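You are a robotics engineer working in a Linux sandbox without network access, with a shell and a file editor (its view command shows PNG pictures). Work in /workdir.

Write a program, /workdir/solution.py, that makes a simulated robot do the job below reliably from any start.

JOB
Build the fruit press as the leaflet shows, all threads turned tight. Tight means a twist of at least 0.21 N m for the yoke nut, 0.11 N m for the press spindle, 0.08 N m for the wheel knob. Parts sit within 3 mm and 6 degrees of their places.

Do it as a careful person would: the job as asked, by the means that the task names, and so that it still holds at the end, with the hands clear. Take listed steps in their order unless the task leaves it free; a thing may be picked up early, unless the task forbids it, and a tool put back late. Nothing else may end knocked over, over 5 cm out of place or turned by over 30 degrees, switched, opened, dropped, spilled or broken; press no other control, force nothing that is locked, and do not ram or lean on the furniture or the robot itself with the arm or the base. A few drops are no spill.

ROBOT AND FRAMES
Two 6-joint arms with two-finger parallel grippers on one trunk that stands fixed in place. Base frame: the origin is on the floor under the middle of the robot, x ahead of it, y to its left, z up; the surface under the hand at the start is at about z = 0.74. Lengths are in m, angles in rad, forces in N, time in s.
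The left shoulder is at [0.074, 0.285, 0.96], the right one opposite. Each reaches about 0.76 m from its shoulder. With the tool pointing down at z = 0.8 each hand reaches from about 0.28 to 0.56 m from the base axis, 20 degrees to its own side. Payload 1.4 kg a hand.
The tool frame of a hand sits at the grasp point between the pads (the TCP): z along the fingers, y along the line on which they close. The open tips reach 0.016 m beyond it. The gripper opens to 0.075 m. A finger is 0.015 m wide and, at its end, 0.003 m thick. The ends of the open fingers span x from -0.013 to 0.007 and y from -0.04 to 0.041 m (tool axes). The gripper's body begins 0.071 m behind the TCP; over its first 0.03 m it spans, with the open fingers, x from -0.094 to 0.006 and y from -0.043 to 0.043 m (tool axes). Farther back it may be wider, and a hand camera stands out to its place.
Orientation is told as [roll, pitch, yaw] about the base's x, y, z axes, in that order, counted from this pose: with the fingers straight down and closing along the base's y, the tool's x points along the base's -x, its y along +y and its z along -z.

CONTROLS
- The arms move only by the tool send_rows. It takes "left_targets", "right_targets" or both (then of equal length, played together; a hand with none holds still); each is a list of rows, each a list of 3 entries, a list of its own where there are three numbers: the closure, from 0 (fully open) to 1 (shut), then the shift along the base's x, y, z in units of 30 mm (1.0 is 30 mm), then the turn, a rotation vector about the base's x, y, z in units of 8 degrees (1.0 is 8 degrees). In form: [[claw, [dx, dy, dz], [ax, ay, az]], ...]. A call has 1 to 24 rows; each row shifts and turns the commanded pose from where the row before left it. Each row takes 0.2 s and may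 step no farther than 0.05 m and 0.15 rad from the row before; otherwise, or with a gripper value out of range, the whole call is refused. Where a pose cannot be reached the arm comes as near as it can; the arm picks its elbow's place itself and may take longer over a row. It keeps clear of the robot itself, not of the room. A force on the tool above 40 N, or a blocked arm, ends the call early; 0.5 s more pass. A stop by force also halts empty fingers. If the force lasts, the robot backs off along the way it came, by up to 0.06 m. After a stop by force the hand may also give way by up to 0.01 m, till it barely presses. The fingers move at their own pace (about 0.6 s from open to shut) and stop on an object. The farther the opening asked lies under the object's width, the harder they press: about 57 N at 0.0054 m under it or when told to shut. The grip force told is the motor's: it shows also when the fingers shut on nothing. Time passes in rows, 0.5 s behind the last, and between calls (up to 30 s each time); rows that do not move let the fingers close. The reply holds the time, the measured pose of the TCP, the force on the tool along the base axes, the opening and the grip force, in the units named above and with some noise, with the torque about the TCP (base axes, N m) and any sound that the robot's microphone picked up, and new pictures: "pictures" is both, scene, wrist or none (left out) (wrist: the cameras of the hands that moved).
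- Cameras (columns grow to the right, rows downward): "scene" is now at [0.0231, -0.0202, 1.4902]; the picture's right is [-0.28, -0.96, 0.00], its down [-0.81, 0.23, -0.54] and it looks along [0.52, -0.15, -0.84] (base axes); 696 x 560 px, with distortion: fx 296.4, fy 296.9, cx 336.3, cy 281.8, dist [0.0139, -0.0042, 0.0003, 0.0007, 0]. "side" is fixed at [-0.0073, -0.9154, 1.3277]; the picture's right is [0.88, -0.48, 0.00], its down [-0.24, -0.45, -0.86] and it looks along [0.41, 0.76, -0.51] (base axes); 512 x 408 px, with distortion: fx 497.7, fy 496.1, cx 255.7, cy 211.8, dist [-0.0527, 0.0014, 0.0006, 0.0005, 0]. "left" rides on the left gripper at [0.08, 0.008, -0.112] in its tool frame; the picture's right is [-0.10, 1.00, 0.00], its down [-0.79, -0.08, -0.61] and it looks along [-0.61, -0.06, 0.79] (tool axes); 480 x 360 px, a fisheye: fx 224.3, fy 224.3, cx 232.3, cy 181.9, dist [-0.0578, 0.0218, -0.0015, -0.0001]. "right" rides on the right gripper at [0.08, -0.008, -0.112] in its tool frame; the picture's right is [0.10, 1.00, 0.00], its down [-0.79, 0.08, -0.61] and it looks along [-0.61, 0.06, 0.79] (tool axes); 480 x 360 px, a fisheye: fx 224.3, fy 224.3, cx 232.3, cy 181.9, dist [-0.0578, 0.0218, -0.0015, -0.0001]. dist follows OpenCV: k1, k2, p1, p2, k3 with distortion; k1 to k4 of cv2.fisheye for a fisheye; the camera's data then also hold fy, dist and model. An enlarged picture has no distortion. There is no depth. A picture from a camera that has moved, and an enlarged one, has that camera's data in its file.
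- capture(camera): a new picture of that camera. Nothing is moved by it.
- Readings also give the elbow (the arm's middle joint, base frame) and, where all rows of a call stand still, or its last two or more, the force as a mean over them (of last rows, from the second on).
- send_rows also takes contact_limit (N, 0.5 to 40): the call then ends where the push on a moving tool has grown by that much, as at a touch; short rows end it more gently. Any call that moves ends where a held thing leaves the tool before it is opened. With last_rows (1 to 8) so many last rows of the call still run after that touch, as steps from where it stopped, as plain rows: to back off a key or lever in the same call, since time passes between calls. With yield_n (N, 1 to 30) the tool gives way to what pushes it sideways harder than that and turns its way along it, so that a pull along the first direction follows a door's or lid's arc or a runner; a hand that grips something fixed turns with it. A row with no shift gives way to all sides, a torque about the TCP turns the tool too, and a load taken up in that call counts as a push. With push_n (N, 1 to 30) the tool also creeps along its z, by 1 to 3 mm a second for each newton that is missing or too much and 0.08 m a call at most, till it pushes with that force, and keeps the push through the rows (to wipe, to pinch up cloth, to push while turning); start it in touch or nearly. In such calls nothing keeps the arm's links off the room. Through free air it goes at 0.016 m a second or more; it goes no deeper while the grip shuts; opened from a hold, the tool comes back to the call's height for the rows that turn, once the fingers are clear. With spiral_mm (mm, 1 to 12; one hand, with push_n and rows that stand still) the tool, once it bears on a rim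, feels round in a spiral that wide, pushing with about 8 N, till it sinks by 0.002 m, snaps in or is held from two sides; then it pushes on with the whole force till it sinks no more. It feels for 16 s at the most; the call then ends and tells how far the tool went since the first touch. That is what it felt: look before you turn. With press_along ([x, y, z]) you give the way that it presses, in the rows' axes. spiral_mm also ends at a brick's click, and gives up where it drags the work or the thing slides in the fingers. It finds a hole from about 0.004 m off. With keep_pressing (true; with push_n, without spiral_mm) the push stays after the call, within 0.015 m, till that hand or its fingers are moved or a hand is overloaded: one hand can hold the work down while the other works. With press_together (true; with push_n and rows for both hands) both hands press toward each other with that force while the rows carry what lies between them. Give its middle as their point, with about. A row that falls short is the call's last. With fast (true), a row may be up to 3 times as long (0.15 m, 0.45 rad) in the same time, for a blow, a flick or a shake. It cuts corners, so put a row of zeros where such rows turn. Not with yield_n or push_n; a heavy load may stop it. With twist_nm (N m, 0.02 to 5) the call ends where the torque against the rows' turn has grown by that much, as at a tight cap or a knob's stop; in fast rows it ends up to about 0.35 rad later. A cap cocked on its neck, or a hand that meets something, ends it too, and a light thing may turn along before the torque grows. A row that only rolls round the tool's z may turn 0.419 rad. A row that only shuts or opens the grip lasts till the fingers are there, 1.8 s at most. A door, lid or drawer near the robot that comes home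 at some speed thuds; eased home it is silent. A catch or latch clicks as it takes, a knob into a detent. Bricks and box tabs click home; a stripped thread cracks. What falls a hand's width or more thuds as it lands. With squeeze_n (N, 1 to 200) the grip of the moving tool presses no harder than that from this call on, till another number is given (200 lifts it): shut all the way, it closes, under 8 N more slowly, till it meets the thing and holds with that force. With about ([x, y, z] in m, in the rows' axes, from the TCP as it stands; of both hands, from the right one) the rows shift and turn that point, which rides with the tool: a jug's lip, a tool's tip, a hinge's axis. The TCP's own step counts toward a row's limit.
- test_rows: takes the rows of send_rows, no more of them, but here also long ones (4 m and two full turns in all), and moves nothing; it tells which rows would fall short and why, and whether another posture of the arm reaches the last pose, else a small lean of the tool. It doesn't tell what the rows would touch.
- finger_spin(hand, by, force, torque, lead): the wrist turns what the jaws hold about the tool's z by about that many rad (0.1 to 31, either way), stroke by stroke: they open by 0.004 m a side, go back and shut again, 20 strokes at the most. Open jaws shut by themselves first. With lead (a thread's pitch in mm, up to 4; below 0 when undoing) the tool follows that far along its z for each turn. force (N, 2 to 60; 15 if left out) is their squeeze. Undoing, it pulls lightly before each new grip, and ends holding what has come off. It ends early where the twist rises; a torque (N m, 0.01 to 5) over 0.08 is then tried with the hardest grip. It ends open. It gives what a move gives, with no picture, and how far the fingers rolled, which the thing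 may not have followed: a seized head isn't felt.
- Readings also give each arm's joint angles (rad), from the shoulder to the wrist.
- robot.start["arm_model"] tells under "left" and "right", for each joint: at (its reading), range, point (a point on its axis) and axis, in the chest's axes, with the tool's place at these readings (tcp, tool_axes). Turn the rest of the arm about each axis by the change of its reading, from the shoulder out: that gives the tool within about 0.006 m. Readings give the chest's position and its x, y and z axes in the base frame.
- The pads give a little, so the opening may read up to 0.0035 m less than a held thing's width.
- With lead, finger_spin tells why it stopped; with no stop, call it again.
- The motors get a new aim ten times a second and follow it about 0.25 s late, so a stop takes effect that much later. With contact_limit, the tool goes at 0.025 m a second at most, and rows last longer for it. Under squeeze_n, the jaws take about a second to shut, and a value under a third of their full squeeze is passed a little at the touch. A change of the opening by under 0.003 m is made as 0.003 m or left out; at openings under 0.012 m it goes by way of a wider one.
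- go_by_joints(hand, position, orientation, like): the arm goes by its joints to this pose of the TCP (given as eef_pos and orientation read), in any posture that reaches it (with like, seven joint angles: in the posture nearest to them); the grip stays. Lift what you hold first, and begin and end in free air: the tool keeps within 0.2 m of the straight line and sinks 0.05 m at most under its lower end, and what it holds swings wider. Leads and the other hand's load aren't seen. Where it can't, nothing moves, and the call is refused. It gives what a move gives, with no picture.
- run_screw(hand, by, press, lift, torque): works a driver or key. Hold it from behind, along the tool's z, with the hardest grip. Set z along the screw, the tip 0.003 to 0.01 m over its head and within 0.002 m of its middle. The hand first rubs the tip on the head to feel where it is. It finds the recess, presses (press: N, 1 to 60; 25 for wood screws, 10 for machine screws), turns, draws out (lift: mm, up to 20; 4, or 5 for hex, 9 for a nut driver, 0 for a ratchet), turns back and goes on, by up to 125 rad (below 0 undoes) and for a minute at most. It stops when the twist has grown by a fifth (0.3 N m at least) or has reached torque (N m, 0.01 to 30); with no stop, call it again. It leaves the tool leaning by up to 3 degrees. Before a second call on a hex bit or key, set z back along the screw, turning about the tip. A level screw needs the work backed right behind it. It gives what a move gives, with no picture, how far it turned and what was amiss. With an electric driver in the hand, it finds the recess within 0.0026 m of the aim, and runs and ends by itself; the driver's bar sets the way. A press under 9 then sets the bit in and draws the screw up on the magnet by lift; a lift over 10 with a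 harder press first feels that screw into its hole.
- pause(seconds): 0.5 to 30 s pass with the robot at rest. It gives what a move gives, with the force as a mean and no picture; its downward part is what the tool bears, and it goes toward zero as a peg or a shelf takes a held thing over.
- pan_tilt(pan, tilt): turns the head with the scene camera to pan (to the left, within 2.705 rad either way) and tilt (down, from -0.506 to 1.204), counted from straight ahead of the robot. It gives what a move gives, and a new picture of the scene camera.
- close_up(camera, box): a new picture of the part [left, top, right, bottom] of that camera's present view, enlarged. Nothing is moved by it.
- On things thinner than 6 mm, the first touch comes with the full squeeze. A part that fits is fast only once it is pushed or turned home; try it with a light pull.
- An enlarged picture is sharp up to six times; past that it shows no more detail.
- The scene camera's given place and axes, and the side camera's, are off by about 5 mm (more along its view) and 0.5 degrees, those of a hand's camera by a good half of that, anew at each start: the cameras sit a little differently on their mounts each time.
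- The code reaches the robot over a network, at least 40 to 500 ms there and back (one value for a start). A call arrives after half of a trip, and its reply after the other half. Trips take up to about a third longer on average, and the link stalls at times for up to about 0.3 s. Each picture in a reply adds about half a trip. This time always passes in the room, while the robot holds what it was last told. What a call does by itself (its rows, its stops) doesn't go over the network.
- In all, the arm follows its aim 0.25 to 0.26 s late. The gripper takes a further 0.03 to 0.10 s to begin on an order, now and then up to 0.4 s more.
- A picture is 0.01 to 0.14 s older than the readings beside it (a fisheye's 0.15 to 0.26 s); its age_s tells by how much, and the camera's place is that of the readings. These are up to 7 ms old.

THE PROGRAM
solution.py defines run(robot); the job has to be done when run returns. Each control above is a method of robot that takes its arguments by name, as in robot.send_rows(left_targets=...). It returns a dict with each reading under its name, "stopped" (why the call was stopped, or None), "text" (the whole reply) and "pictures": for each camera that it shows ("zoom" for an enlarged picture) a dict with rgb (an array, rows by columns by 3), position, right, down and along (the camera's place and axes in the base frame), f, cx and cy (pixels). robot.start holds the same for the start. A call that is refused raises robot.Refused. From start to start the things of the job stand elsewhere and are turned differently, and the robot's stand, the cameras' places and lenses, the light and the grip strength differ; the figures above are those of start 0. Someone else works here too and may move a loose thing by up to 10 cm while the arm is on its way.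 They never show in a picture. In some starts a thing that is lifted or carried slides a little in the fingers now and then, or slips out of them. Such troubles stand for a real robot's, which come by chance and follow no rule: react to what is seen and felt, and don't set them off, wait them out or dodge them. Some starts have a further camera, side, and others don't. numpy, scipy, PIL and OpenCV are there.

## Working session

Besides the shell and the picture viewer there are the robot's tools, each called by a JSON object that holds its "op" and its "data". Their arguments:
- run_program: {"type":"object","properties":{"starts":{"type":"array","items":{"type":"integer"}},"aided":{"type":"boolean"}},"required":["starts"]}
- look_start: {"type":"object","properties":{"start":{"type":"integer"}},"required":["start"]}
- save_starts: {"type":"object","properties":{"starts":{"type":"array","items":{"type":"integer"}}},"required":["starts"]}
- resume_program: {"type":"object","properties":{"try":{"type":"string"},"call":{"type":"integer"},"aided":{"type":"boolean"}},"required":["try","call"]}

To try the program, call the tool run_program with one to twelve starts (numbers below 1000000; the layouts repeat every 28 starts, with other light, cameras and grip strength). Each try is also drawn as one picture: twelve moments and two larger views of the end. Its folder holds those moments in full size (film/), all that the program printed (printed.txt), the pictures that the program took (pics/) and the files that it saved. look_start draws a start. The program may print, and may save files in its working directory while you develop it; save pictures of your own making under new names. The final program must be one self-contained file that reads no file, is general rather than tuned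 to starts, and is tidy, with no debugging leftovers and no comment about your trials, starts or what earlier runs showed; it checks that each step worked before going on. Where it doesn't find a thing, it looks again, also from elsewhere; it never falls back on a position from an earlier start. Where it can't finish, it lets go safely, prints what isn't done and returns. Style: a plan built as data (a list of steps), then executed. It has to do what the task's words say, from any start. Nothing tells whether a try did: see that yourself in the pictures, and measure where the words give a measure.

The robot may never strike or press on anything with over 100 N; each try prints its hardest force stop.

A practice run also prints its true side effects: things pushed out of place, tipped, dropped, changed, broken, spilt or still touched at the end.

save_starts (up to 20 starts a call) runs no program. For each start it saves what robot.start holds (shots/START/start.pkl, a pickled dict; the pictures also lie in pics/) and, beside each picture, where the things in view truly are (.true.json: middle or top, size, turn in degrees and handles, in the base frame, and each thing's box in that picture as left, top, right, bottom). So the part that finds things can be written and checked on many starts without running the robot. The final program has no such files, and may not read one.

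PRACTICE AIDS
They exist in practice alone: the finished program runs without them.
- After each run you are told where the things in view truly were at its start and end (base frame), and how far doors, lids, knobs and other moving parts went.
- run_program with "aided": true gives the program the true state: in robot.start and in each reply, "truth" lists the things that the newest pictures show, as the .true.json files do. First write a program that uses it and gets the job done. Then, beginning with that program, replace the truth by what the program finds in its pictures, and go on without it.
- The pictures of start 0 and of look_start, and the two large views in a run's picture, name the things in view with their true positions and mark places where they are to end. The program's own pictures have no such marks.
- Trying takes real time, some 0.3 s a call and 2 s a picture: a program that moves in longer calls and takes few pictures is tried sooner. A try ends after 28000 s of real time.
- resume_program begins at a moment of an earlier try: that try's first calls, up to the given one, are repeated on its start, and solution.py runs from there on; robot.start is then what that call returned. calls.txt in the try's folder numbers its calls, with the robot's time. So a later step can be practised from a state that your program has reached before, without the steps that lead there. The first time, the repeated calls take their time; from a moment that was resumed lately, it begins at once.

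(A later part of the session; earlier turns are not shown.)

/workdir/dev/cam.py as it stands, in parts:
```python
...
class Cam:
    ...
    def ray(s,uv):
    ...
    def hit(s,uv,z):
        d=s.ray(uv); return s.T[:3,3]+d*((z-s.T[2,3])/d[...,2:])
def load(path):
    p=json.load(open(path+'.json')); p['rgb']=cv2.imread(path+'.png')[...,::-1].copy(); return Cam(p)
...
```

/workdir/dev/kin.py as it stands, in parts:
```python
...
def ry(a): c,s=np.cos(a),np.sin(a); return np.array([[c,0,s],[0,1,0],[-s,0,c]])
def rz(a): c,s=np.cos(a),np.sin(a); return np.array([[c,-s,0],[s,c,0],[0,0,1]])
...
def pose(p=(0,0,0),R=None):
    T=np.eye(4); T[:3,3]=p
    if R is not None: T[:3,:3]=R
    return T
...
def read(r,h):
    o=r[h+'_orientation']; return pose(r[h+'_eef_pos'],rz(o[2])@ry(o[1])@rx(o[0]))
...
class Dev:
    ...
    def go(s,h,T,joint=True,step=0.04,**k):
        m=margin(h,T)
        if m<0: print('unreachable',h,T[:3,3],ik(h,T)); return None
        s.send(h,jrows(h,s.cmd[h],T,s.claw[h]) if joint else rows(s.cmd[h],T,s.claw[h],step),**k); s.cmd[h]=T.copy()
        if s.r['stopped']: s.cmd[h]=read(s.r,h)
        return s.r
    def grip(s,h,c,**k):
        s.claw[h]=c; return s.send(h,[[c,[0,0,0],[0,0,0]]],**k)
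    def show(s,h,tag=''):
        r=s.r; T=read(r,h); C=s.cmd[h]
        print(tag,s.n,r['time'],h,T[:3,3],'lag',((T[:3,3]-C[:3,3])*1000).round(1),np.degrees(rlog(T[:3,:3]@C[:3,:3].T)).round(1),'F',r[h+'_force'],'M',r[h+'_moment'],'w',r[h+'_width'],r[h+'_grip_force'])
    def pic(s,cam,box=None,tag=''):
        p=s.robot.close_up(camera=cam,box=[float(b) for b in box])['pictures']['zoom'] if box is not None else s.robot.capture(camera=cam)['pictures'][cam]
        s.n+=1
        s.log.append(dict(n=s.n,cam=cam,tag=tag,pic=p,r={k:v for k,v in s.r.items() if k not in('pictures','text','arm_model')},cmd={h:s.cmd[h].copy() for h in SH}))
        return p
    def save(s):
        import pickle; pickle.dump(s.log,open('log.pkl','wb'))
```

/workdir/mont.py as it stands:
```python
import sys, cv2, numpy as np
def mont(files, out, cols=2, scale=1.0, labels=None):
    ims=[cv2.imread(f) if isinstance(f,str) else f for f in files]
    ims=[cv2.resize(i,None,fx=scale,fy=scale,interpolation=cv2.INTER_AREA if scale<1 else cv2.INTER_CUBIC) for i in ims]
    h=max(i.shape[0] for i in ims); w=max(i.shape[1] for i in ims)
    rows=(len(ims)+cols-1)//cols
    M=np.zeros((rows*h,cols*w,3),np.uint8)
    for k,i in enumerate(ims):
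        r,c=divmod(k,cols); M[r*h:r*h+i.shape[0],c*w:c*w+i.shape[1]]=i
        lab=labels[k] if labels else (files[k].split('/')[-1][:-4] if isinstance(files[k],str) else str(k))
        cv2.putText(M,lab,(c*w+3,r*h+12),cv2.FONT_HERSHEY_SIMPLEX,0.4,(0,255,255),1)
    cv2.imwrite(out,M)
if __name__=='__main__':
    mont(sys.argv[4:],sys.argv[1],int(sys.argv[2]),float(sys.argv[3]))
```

View /workdir/v/a.png

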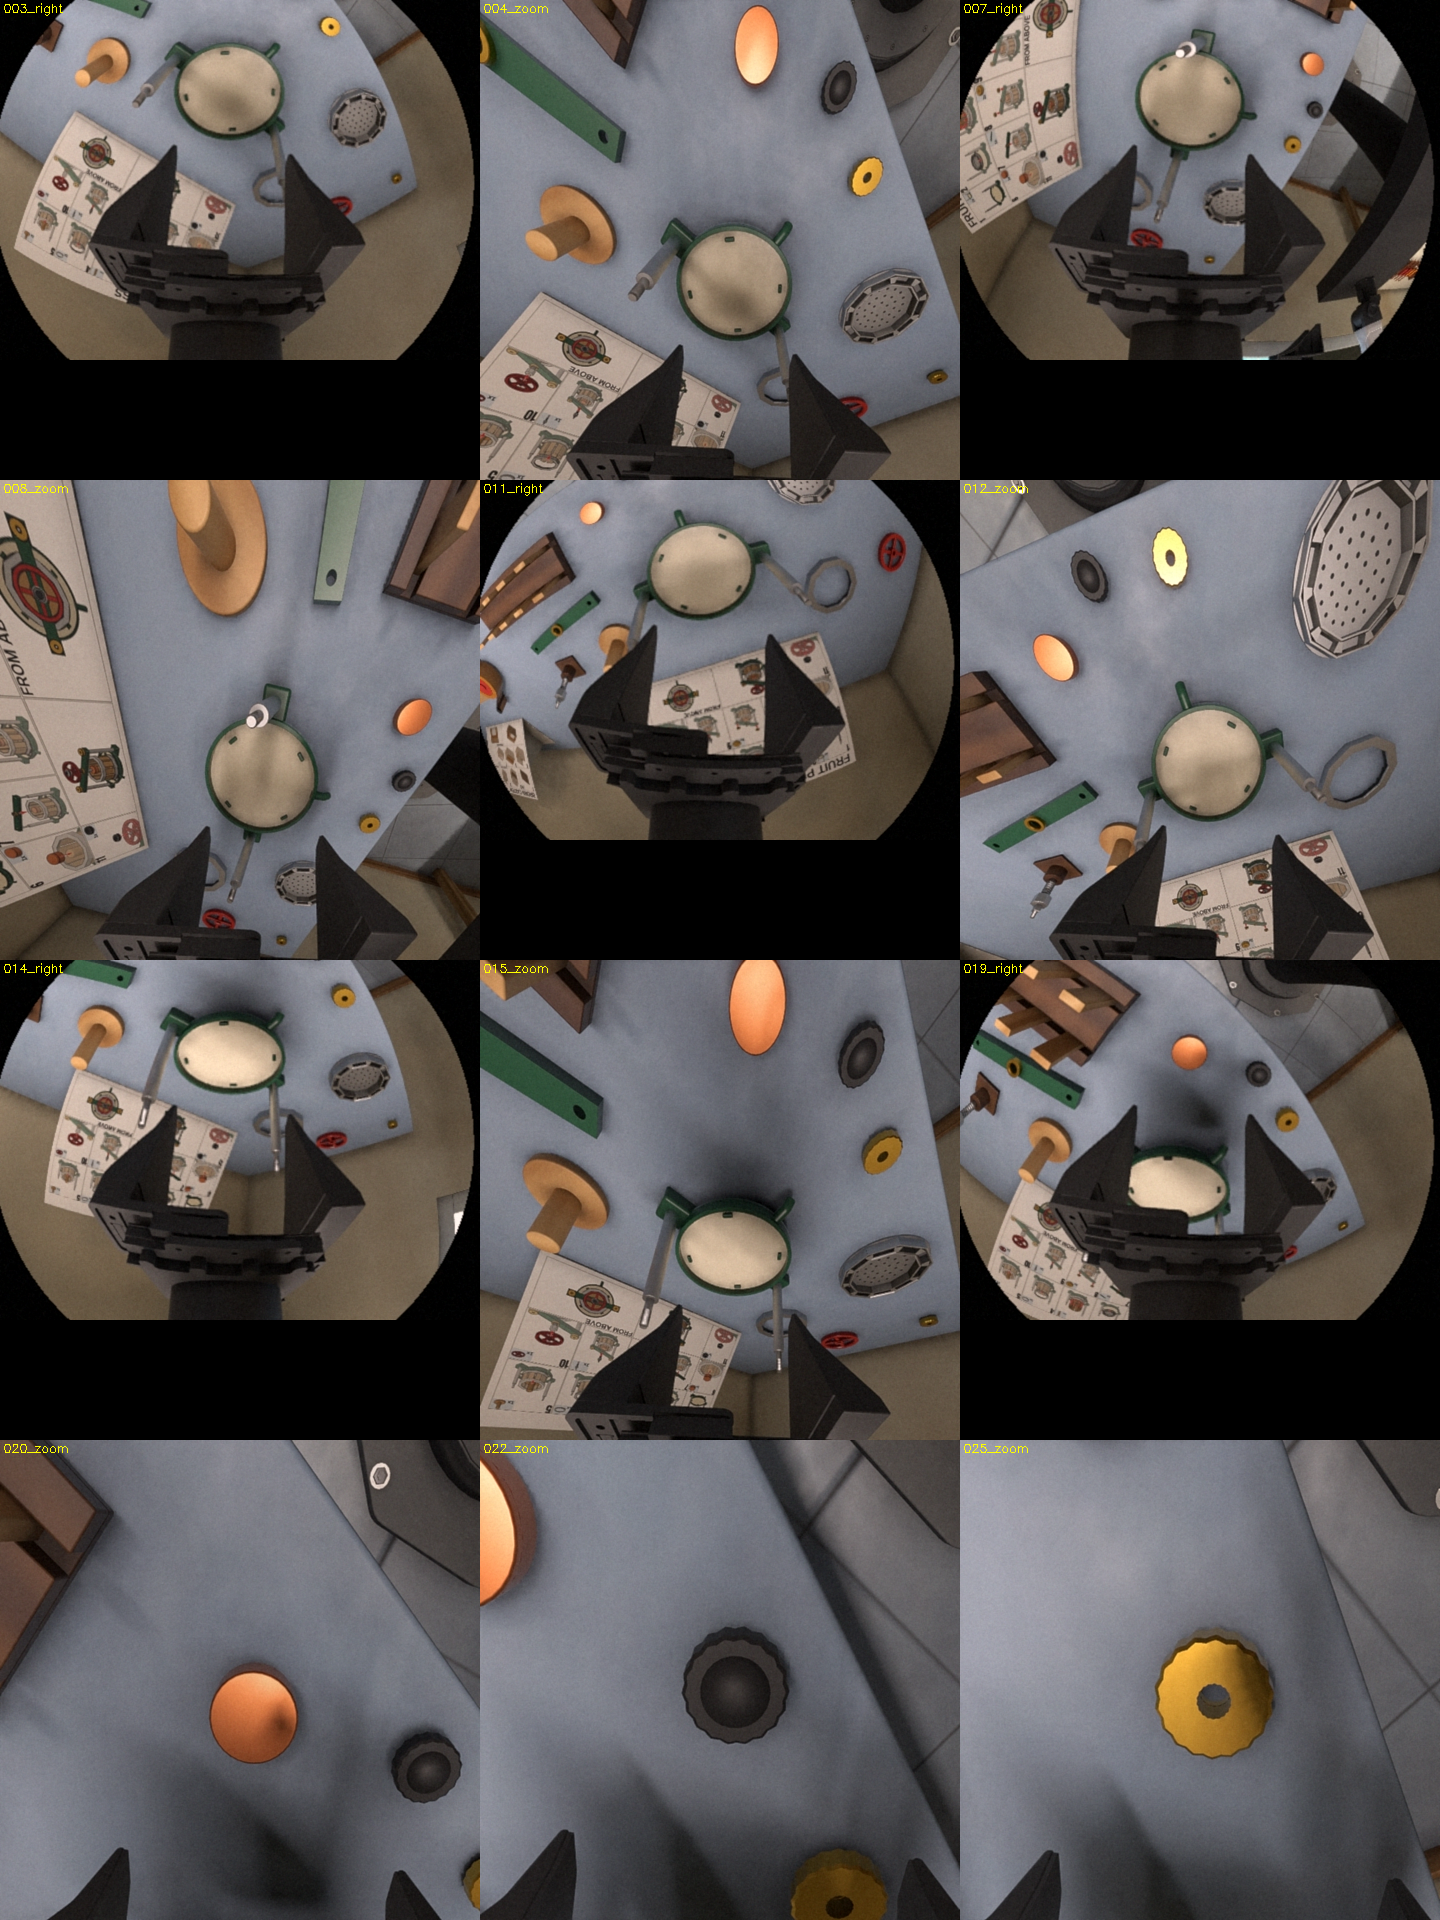

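View /workdir/v/b.png

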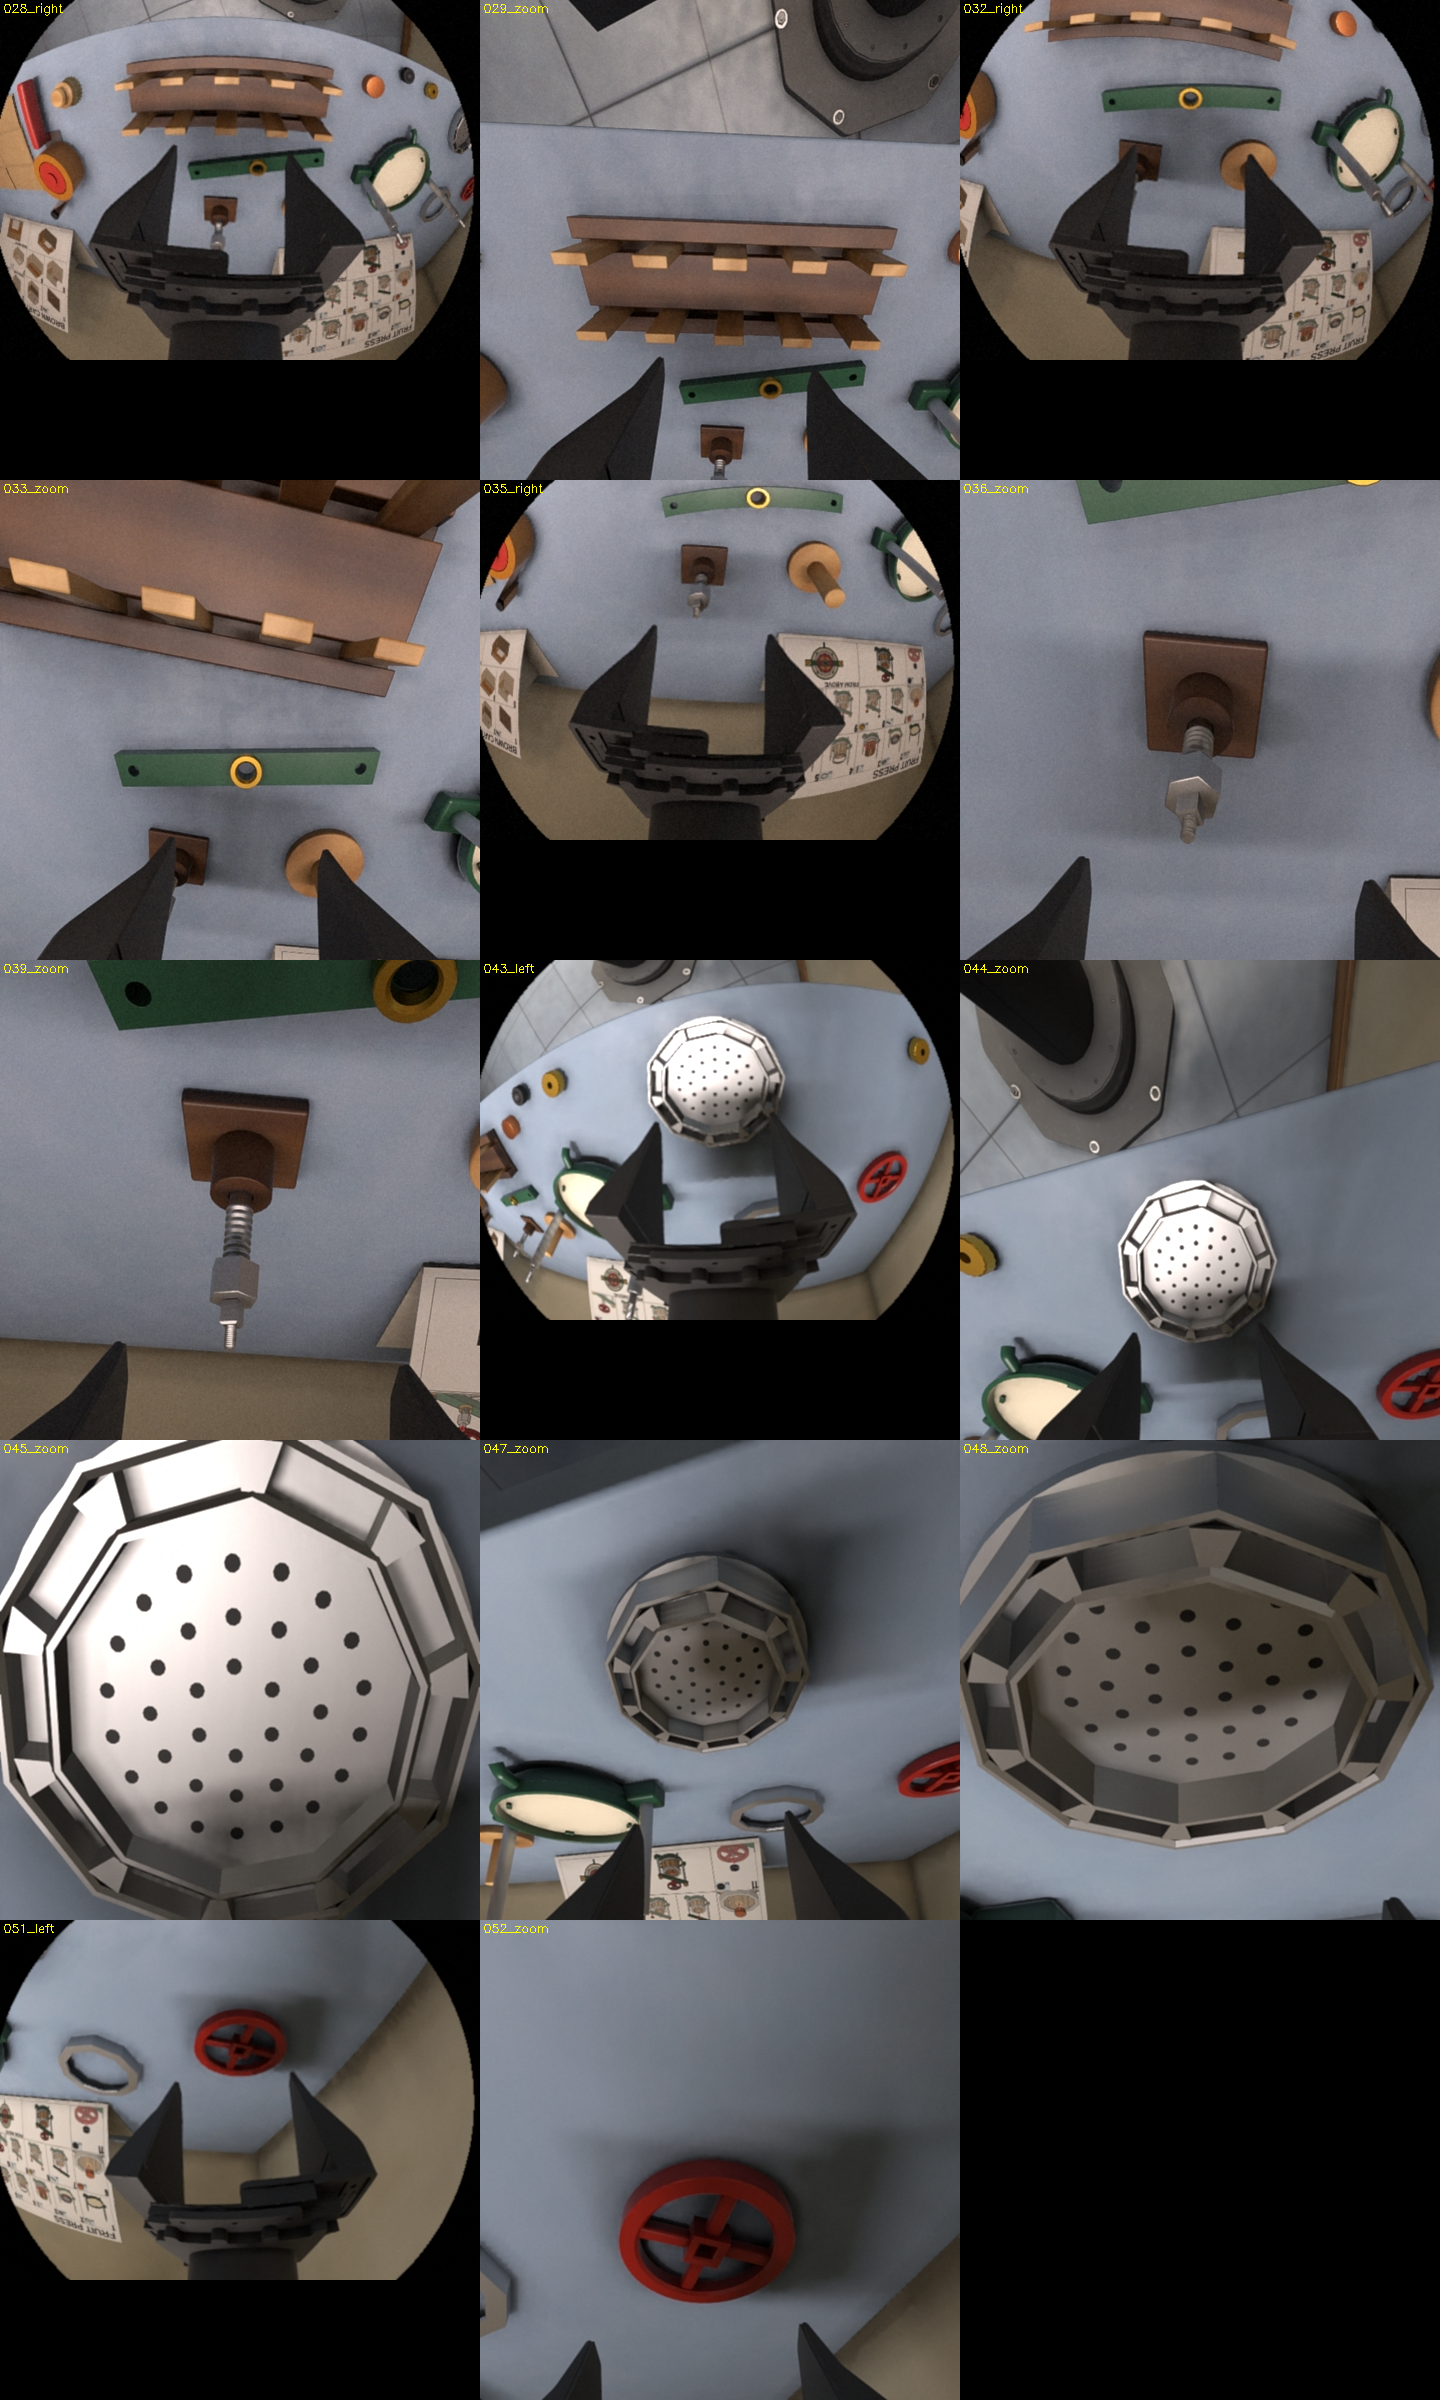

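```bash
cd /workdir/dev; python3 - <<'E'
from cam import *
R='../runs/003_start0/pics/'
def vert(c,foot,zf,top):
    P=c.hit(foot,zf); d=c.ray(top); o=c.T[:3,3]
    t=np.dot(P[:2]-o[:2],d[:2])/np.dot(d[:2],d[:2]); return P,o[2]+t*d[2]
def dist(c,a,b,z): return np.linalg.norm(c.hit(a,z)-c.hit(b,z))
c=load(R+'055_zoom')
print('block h',vert(c,(93,312),0.74,(91,290)))
for z in (0.76,0.765):
    print('post',vert(c,(121,268),z,(88,110)),vert(c,(121,268),z,(79,66)),vert(c,(496,265),z,(508,107)))
print('post sep',dist(c,(79,66),(511,62),0.912), 'post d',dist(c,(72,112),(105,109),.89),'stud',dist(c,(70,70),(88,68),.91))
print('rim',dist(c,(149,262),(468,258),.765),dist(c,(310,127),(307,388),.765),'floor',dist(c,(160,265),(458,262),.752))
print('lugs',dist(c,(222,189),(399,335),.755),dist(c,(397,188),(213,337),.755))
print('block',dist(c,(91,290),(526,288),.762),dist(c,(94,243),(91,290),.762))
c=load(R+'056_zoom')
print('block disc',dist(c,(60,222),(212,216),.752),'stem',dist(c,(127,132),(182,130),.824), vert(c,(139,294),.74,(137,278)))
print('yoke',dist(c,(151,377),(515,337),.758),dist(c,(143,377),(160,377),.758),dist(c,(313,350),(364,348),.764),dist(c,(322,350),(354,348),.764),vert(c,(129,417),.74,(126,398)))
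print('holder',dist(c,(362,252),(479,257),.746),vert(c,(424,208),.746,(431,172)),vert(c,(424,208),.746,(475,70)),vert(c,(424,208),.746,(469,90)),vert(c,(424,208),.746,(462,108)),vert(c,(424,208),.746,(455,128)), dist(c,(402,174),(460,174),.775))
c=load(R+'057_zoom')
print('rack',dist(c,(55,362),(666,388),.76),dist(c,(47,185),(55,362),.76),vert(c,(53,387),.74,(55,362)))
for v in [(47,185),(48,212),(50,228),(53,318),(54,336),(55,362)]: print(c.hit(v,.762))
c=load(R+'058_zoom')
print('nut',dist(c,(146,270),(212,270),.752),dist(c,(170,269),(188,269),.752),vert(c,(180,313),.74,(180,299)))
print('knob',dist(c,(309,295),(369,295),.752),vert(c,(339,332),.74,(339,319)))
print('cap',dist(c,(448,225),(523,225),.757),vert(c,(486,271),.74,(486,257)))
c=load(R+'061_zoom')
print('wheel',[c.hit(v,.75) for v in [(276,190),(463,150),(385,103),(350,243),(369,171)]],vert(c,(350,257),.74,(350,243)))
E
cd ..; python3 - <<'E'
import cv2
R='runs/003_start0/pics/'
a=cv2.imread(R+'059_zoom.png')[160:430,215:515]; b=cv2.imread(R+'060_zoom.png')[150:420,220:520]
c=cv2.imread(R+'056_zoom.png')[50:280,340:500]; d=cv2.imread('runs/004_start0/pics/039_zoom.png')[110:400,160:330]
import mont
g=lambda i:(255*(i/255.)**0.7).astype('uint8')
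mont.mont([g(a),g(b),g(c),g(d)],'v/a.png',2,2.6)
E
```

```text
block h (array([ 0.5518, -0.0128,  0.74  ]), np.float64(0.758915643646739))
post (array([ 0.5601, -0.0316,  0.76  ]), np.float64(0.8811652648550778)) (array([ 0.5601, -0.0316,  0.76  ]), np.float64(0.9101440678026983)) (array([ 0.509 , -0.2133,  0.76  ]), np.float64(0.8813475788562594))
post (array([ 0.5564, -0.0316,  0.765 ]), np.float64(0.8853355930880614)) (array([ 0.5564, -0.0316,  0.765 ]), np.float64(0.9141159654485304)) (array([ 0.5057, -0.212 ,  0.765 ]), np.float64(0.8855166587052304))
post sep 0.18626562458170356 post d 0.014440535404883645 stud 0.0077478008931526
rim 0.15979161565431382 0.16147707898091385 floor 0.15175495223336136
lugs 0.12971882436245347 0.12993810646670026
block 0.21647322328957666 0.028953895150869904
block disc 0.08074185874706831 stem 0.027301405107897726 (array([ 0.5146, -0.3164,  0.74  ]), np.float64(0.7529123841265039))
yoke 0.18606943441498172 0.008390869254998198 0.025430604354260505 0.016049311068045247 (array([ 0.4448, -0.2841,  0.74  ]), np.float64(0.7558763016563574))
holder 0.06098075154168823 (array([ 0.5215, -0.4811,  0.746 ]), np.float64(0.7735288695980178)) (array([ 0.5215, -0.4811,  0.746 ]), np.float64(0.8499387537805682)) (array([ 0.5215, -0.4811,  0.746 ]), np.float64(0.836346493090537)) (array([ 0.5215, -0.4811,  0.746 ]), np.float64(0.8234670955928705)) (array([ 0.5215, -0.4811,  0.746 ]), np.float64(0.8089572919995258)) 0.03021459083789644
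rack 0.27110355848196965 0.09314105432499623 (array([ 0.3167, -0.2567,  0.74  ]), np.float64(0.7640093138285249))
[ 0.4068 -0.2861  0.762 ]
[ 0.3928 -0.281   0.762 ]
[ 0.3844 -0.2787  0.762 ]
[ 0.34   -0.2625  0.762 ]
[ 0.3314 -0.2595  0.762 ]
[ 0.3193 -0.2552  0.762 ]
nut 0.029855183319456 0.008145040604511638 (array([ 0.3553, -0.0425,  0.74  ]), np.float64(0.7549397558053942))
knob 0.026916564019537494 (array([ 0.3263, -0.1091,  0.74  ]), np.float64(0.754620146632595))
cap 0.034210323234125574 (array([ 0.3362, -0.1823,  0.74  ]), np.float64(0.754558039752823))
wheel [array([0.6961, 0.3019, 0.75  ]), array([0.696 , 0.2079, 0.75  ]), array([0.7402, 0.2462, 0.75  ]), array([0.6508, 0.2659, 0.75  ]), array([0.6955, 0.2555, 0.75  ])] (array([0.6503, 0.2699, 0.74  ]), np.float64(0.7487526705442579))
```

View /workdir/v/a.png

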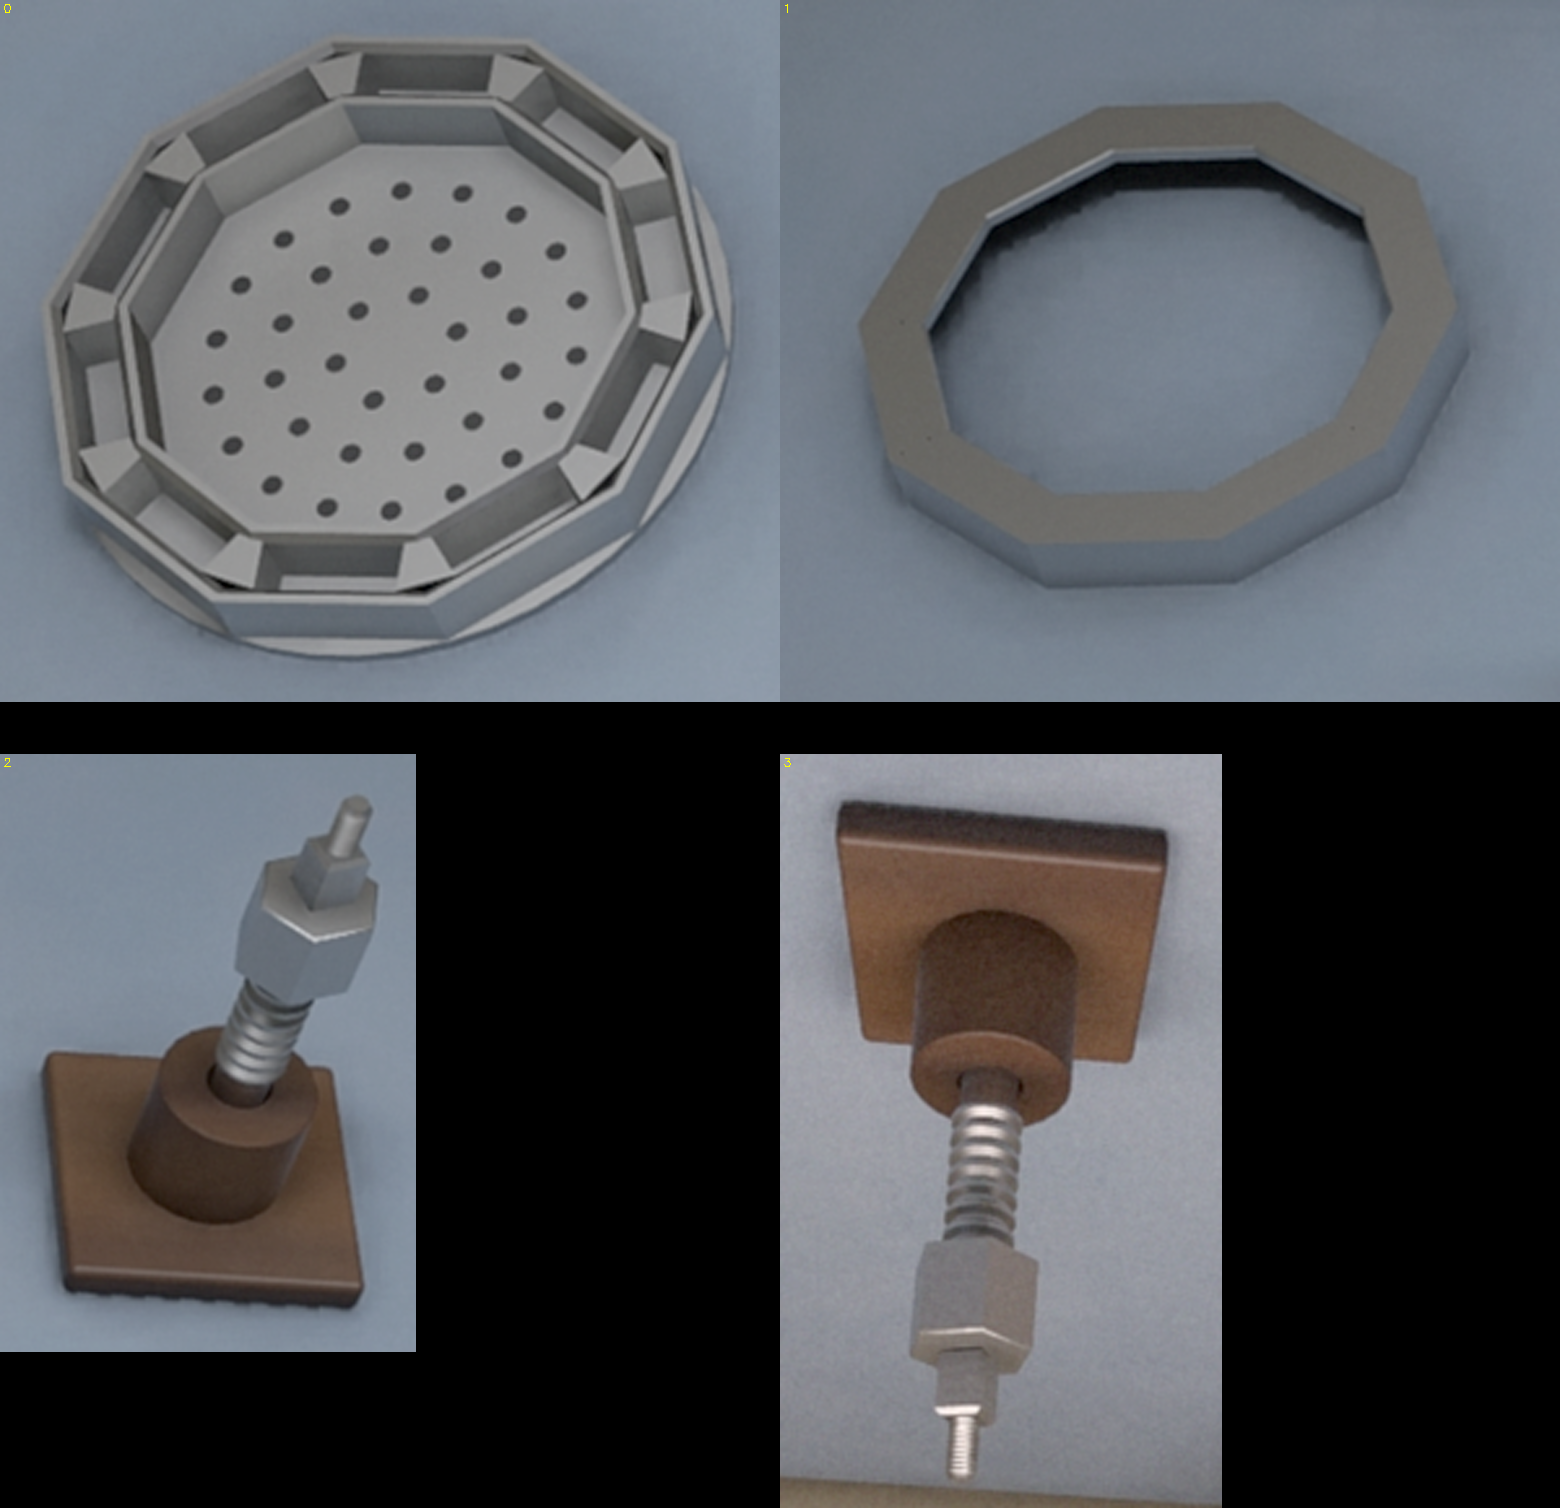

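```bash
cd /workdir; python3 - <<'E'
import cv2, mont
ims=[];lab=[]
for s in (12,11,16,3):
    i=cv2.imread(f'shots/{s}/pics/000_scene.png'); ims.append(i[:430]); lab.append(str(s))
for s in (12,5):
    i=cv2.imread(f'shots/{s}/pics/000_side.png'); ims.append(i); lab.append(str(s))
mont.mont(ims,'v/b.png',2,1.0,lab)
E
```

```text
(no output)
```

View /workdir/v/b.png

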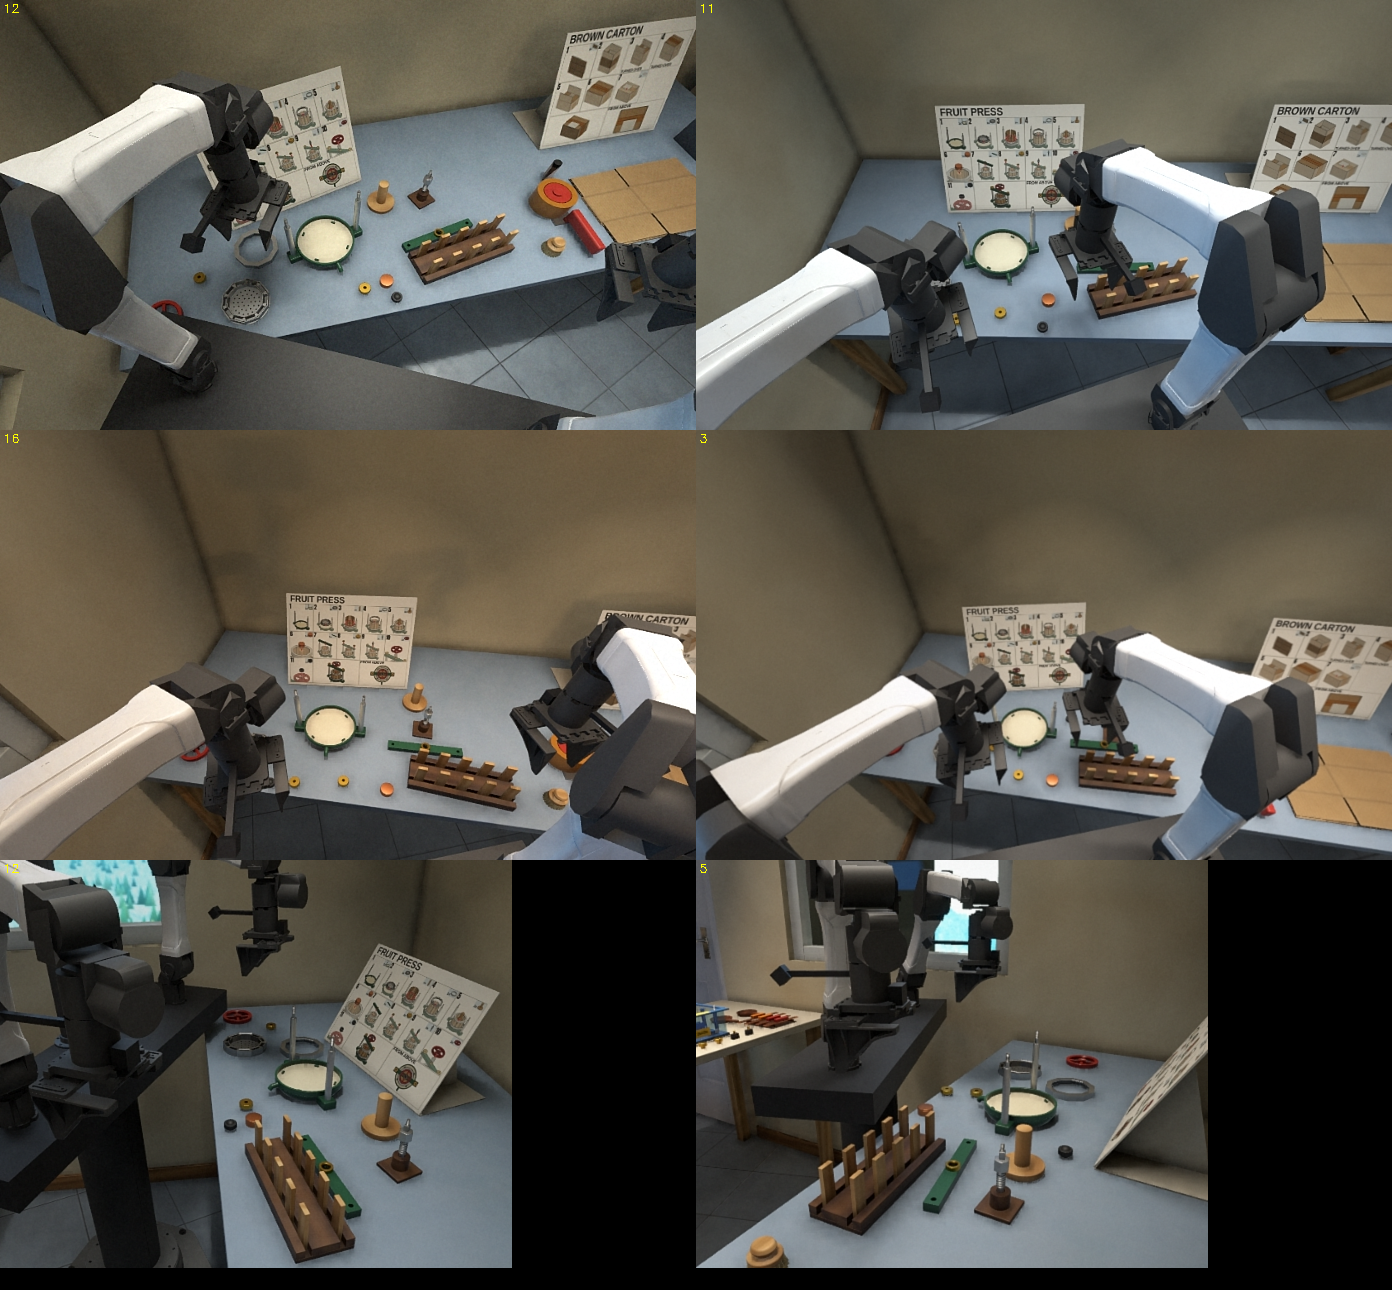

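```bash
cd /workdir; cat > solution.py <<'E'
import sys; sys.path.insert(0,'/workdir/dev')
from cam import *
def run(robot):
    D=Dev(robot)
    D.go('left',pose([0.25,0.3,0.98]))
    h='right'; O=rz(0.2)@ry(-0.4)@rz(-0.3)
    D.claw[h]=1
    D.go(h,pose([0.44,-0.13,0.96],O))
    D.go(h,pose([0.49,-0.125,0.83],O)); D.show(h)
    D.pic(h)
    D.go(h,pose([0.49,-0.125,0.74],O),joint=False,contact_limit=6); D.show(h)
    D.pic(h)
    T=read(D.r,h); T[2,3]+=0.004; D.go(h,T,joint=False); D.show(h)
    for k in range(7):
        T=D.cmd[h].copy(); T[:3,3]+=[-0.014,-0.004,0]; D.go(h,T,joint=False,step=0.005); D.show(h)
    D.pic(h); D.pic('scene')
    T=D.cmd[h].copy(); T[:3,3]+=[0.01,0,0.17]; D.go(h,T,joint=False)
    D.save()
E
```

```text
(no output)
```

{"op": "run_program", "data": {"starts": [0]}}

```text
start 0: the program ran to its end; ended at 25 s after 17 calls; force stops 0; side effects: none; picture: runs/005_start0/film.png
truly, at the start (base frame, m): press base middle [0.521, -0.126, 0.826], turned -106.0 degrees; sieve base middle [0.468, 0.095, 0.749], turned 91.0 degrees; beech stave middle [0.324, -0.293, 0.786], turned -19.0 degrees; beech stave middle [0.306, -0.345, 0.786], turned -19.0 degrees; beech stave middle [0.289, -0.397, 0.786], turned -19.0 degrees; beech stave middle [0.271, -0.449, 0.786], turned -19.0 degrees; beech stave middle [0.254, -0.501, 0.786], turned -19.0 degrees; beech stave middle [0.377, -0.311, 0.786], turned -19.0 degrees; beech stave middle [0.359, -0.363, 0.786], turned -19.0 degrees; beech stave middle [0.342, -0.415, 0.786], turned -19.0 degrees; beech stave middle [0.324, -0.467, 0.786], turned -19.0 degrees; beech stave middle [0.307, -0.519, 0.786], turned -19.0 degrees; top hoop middle [0.692, 0.064,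 0.747], turned -122.0 degrees; press block middle [0.55, -0.335, 0.782], turned -47.0 degrees; thrust cap middle [0.349, -0.192, 0.748], turned -121.0 degrees; press yoke middle [0.438, -0.398, 0.752], turned -99.0 degrees
truly, at the end (base frame, m): press base middle [0.521, -0.126, 0.826], turned -106.0 degrees; sieve base middle [0.468, 0.095, 0.749], turned 91.0 degrees; beech stave middle [0.324, -0.293, 0.786], turned -19.0 degrees; beech stave middle [0.306, -0.345, 0.786], turned -19.0 degrees; beech stave middle [0.289, -0.397, 0.786], turned -19.0 degrees; beech stave middle [0.271, -0.449, 0.786], turned -19.0 degrees; beech stave middle [0.254, -0.501, 0.786], turned -19.0 degrees; beech stave middle [0.377, -0.311, 0.786], turned -19.0 degrees; beech stave middle [0.359, -0.363, 0.786], turned -19.0 degrees; beech stave middle [0.342, -0.415, 0.786], turned -19.0 degrees; beech stave middle [0.324, -0.467, 0.786], turned -19.0 degrees; beech stave middle [0.307, -0.519, 0.786], turned -19.0 degrees; top hoop middle [0.692, 0.064, 0.747], turned -122.0 degrees; press block middle [0.55, -0.335, 0.782], turned -47.0 degrees; thrust cap middle [0.349, -0.192, 0.748], turned -121.0 degrees; press yoke middle [0.438, -0.398, 0.752], turned -99.0 degrees
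 3 5.4 right [ 0.4917 -0.122   0.8391] lag [1.7 3.  9.1] [ 0.2 -0.6 -0.2] F [-0.1, 0.0, 0.2] M [-0.03, 0.08, -0.02] w 0.0 42.6
STOP stopped in row 3 (right hand): the force on the tool changed by as much as was asked; the commanded pose now lies on the row's line, as far along as the tool got
   TEXT ["stopped in row 3 (right hand): the force on the tool changed by as much as was asked; the commanded pose now lies on the row's line, as far along as the tool got"]
 5 9.8 right [ 0.4928 -0.1222  0.7804] lag [0. 0. 0.] [0. 0. 0.] F [-0.6, 0.5, 1.8] M [-0.02, 0.03, 0.01] w 0.0 43.0
 7 11.3 right [ 0.4928 -0.1221  0.7808] lag [ 0.   0.1 -3.6] [0. 0. 0.] F [-0.8, -0.4, -1.1] M [-0.01, -0.03, -0.01] w 0.0 42.8
 8 12.8 right [ 0.4826 -0.1252  0.7807] lag [ 3.8  1.  -3.7] [-0.  -0.1 -0. ] F [2.6, 1.2, -0.7] M [-0.04, 0.04, 0.04] w 0.0 42.8
 9 14.2 right [ 0.4673 -0.1303  0.7809] lag [ 2.5 -0.1 -3.5] [-0.  -0.1  0.1] F [3.6, 0.5, -0.5] M [-0.02, 0.01, 0.01] w 0.0 42.9
 10 15.6 right [ 0.4604 -0.1328  0.783 ] lag [ 9.6  1.4 -1.4] [ 0.5 -1.5 -0.1] F [3.0, 1.1, -1.0] M [0.02, 0.06, 0.02] w 0.0 43.1
 11 17.1 right [ 0.4571 -0.1339  0.7878] lag [20.3  4.3  3.4] [ 1.3 -3.7 -0.4] F [4.7, 0.6, -0.4] M [0.0, 0.0, -0.03] w 0.0 43.2
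 12 18.6 right [ 0.4268 -0.1434  0.7793] lag [ 4.  -1.2 -5.1] [-0.2 -0.5 -0.2] F [2.3, 0.1, -0.4] M [0.0, -0.02, 0.0] w 0.0 42.9
 13 20.1 right [ 0.408  -0.1487  0.7791] lag [-0.8 -2.5 -5.3] [-0.6  0.6 -0. ] F [2.8, -0.2, -1.2] M [-0.05, 0.02, 0.01] w 0.0 42.8
 14 21.5 right [ 0.3941 -0.1525  0.7803] lag [-0.7 -2.3 -4.1] [-0.5  0.6  0. ] F [2.3, 0.4, -2.0] M [0.0, 0.02, 0.01] w 0.0 42.5
```

```bash
cd /workdir; cat > solution.py <<'E'
import sys; sys.path.insert(0,'/workdir/dev')
from cam import *
def run(robot):
    D=Dev(robot)
    D.go('left',pose([0.25,0.3,0.98]))
    h='right'; O=rz(np.pi/2)
    D.claw[h]=0.5
    D.go(h,pose([0.42,-0.13,0.95],O))
    D.go(h,pose([0.452,-0.132,0.82],O)); D.show(h)
    D.pic(h)
    D.go(h,pose([0.452,-0.132,0.74],O),joint=False,contact_limit=5); D.show(h)
    D.grip(h,1); D.show(h)
    D.pic(h)
    for k in range(7):
        T=D.cmd[h].copy(); T[:3,3]+=[-0.015,-0.004,0]; D.go(h,T,joint=False,step=0.005); D.show(h)
    D.pic(h); D.pic('scene')
    D.save()
E
```

```text
(no output)
```

{"op": "run_program", "data": {"starts": [0]}}

```text
start 0: the program ran to its end; ended at 25 s after 16 calls; force stops 0; side effects: fp base is still touched; picture: runs/006_start0/film.png
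truly, at the start (base frame, m): press base middle [0.521, -0.126, 0.826], turned -106.0 degrees; sieve base middle [0.468, 0.095, 0.749], turned 91.0 degrees; beech stave middle [0.324, -0.293, 0.786], turned -19.0 degrees; beech stave middle [0.306, -0.345, 0.786], turned -19.0 degrees; beech stave middle [0.289, -0.397, 0.786], turned -19.0 degrees; beech stave middle [0.271, -0.449, 0.786], turned -19.0 degrees; beech stave middle [0.254, -0.501, 0.786], turned -19.0 degrees; beech stave middle [0.377, -0.311, 0.786], turned -19.0 degrees; beech stave middle [0.359, -0.363, 0.786], turned -19.0 degrees; beech stave middle [0.342, -0.415, 0.786], turned -19.0 degrees; beech stave middle [0.324, -0.467, 0.786], turned -19.0 degrees; beech stave middle [0.307, -0.519, 0.786], turned -19.0 degrees; top hoop middle [0.692, 0.064, 0.747], turned -122.0 degrees; press block middle [0.55, -0.335, 0.782], turned -47.0 degrees; thrust cap middle [0.349, -0.192, 0.748], turned -121.0 degrees; press yoke middle [0.438, -0.398, 0.752], turned -99.0 degrees
truly, at the end (base frame, m): press base middle [0.485, -0.126, 0.826], turned -101.0 degrees; sieve base middle [0.468, 0.095, 0.749], turned 91.0 degrees; beech stave middle [0.324, -0.293, 0.786], turned -19.0 degrees; beech stave middle [0.306, -0.345, 0.786], turned -19.0 degrees; beech stave middle [0.289, -0.397, 0.786], turned -19.0 degrees; beech stave middle [0.271, -0.449, 0.786], turned -19.0 degrees; beech stave middle [0.254, -0.501, 0.786], turned -19.0 degrees; beech stave middle [0.377, -0.311, 0.786], turned -19.0 degrees; beech stave middle [0.359, -0.363, 0.786], turned -19.0 degrees; beech stave middle [0.342, -0.415, 0.786], turned -19.0 degrees; beech stave middle [0.324, -0.467, 0.786], turned -19.0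 degrees; beech stave middle [0.307, -0.519, 0.786], turned -19.0 degrees; top hoop middle [0.692, 0.064, 0.747], turned -122.0 degrees; press block middle [0.55, -0.335, 0.782], turned -47.0 degrees; thrust cap middle [0.349, -0.192, 0.748], turned -121.0 degrees; press yoke middle [0.438, -0.398, 0.752], turned -99.0 degrees
 3 6.6 right [ 0.4532 -0.1284  0.8277] lag [1.2 3.6 7.7] [ 0.6 -0.5 -0.2] F [1.0, 0.8, 0.1] M [0.0, 0.07, -0.03] w 0.038 0.0
STOP stopped in row 2 (right hand): the force on the tool changed by as much as was asked; the commanded pose now lies on the row's line, as far along as the tool got
   TEXT ["stopped in row 2 (right hand): the force on the tool changed by as much as was asked; the commanded pose now lies on the row's line, as far along as the tool got"]
 5 10.5 right [ 0.4543 -0.1266  0.7776] lag [0. 0. 0.] [0. 0. 0.] F [-0.3, -0.1, 1.1] M [-0.01, 0.01, 0.02] w 0.038 0.0
 6 11.9 right [ 0.4544 -0.1254  0.7778] lag [0.1 1.2 0.2] [ 0.6 -0.4 -3.3] F [0.8, 1.4, -0.6] M [-0.31, 0.55, -0.78] w 0.0034 56.6
 8 14.1 right [ 0.4526 -0.125   0.7783] lag [13.3  5.6  0.7] [ 1.8 -2.6 -3.4] F [6.8, 3.8, 0.5] M [-0.19, 0.71, -0.73] w 0.004 56.8
 9 15.7 right [ 0.4511 -0.1255  0.7786] lag [26.8  9.1  1. ] [ 3.2 -5.2 -3.6] F [7.6, 3.7, 0.0] M [-0.15, 0.67, -0.72] w 0.0042 56.9
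 10 17.4 right [ 0.4499 -0.1255  0.7788] lag [40.6 13.1  1.2] [ 4.3 -8.  -3.4] F [10.0, 2.9, 0.2] M [-0.06, 0.65, -0.65] w 0.0047 57.7
 11 19.0 right [ 0.4468 -0.1267  0.7787] lag [52.5 15.9  1.1] [  5.2 -10.4  -2. ] F [13.5, 2.2, 0.6] M [0.08, 0.53, -0.43] w 0.0051 56.9
 12 20.7 right [ 0.4399 -0.1283  0.7792] lag [60.6 18.3  1.6] [  5.4 -12.   -0.4] F [14.3, 2.1, -0.2] M [0.09, 0.49, -0.26] w 0.0055 57.3
 13 22.3 right [ 0.4271 -0.1294  0.7799] lag [62.8 21.2  2.3] [  5.6 -12.6   0.2] F [15.0, 2.1, -0.6] M [0.04, 0.36, -0.13] w 0.0053 56.9
 14 23.9 right [ 0.4126 -0.1309  0.7807] lag [63.3 23.7  3.1] [  5.9 -12.7   0.4] F [14.1, 2.0, -6.7] M [0.03, 0.35, -0.18] w 0.0051 57.0
```

```bash
cd /workdir; cat runs/006_start0/calls.txt | tail -4; cat > solution.py <<'E'
import sys; sys.path.insert(0,'/workdir/dev')
from cam import *
def run(robot):
    D=Dev(robot); h='right'; D.claw[h]=1
    for k in range(3):
        T=D.cmd[h].copy(); T[:3,3]+=[-0.013,0.006,0]; D.go(h,T,joint=False,step=0.005); D.show(h)
    T=D.cmd[h].copy(); T[:3,3]+=[0.06,0.02,0]; D.go(h,T,joint=False,step=0.02); D.show(h)
    D.grip(h,0.6); D.show(h)
    T=D.cmd[h].copy(); T[:3,3]+=[0,0,0.17]; D.go(h,T,joint=False); D.show(h)
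    D.pic('scene')
E
```

```text
13 22.3 s send_rows
14 23.9 s send_rows
15 24.2 s capture
16 24.8 s capture
```

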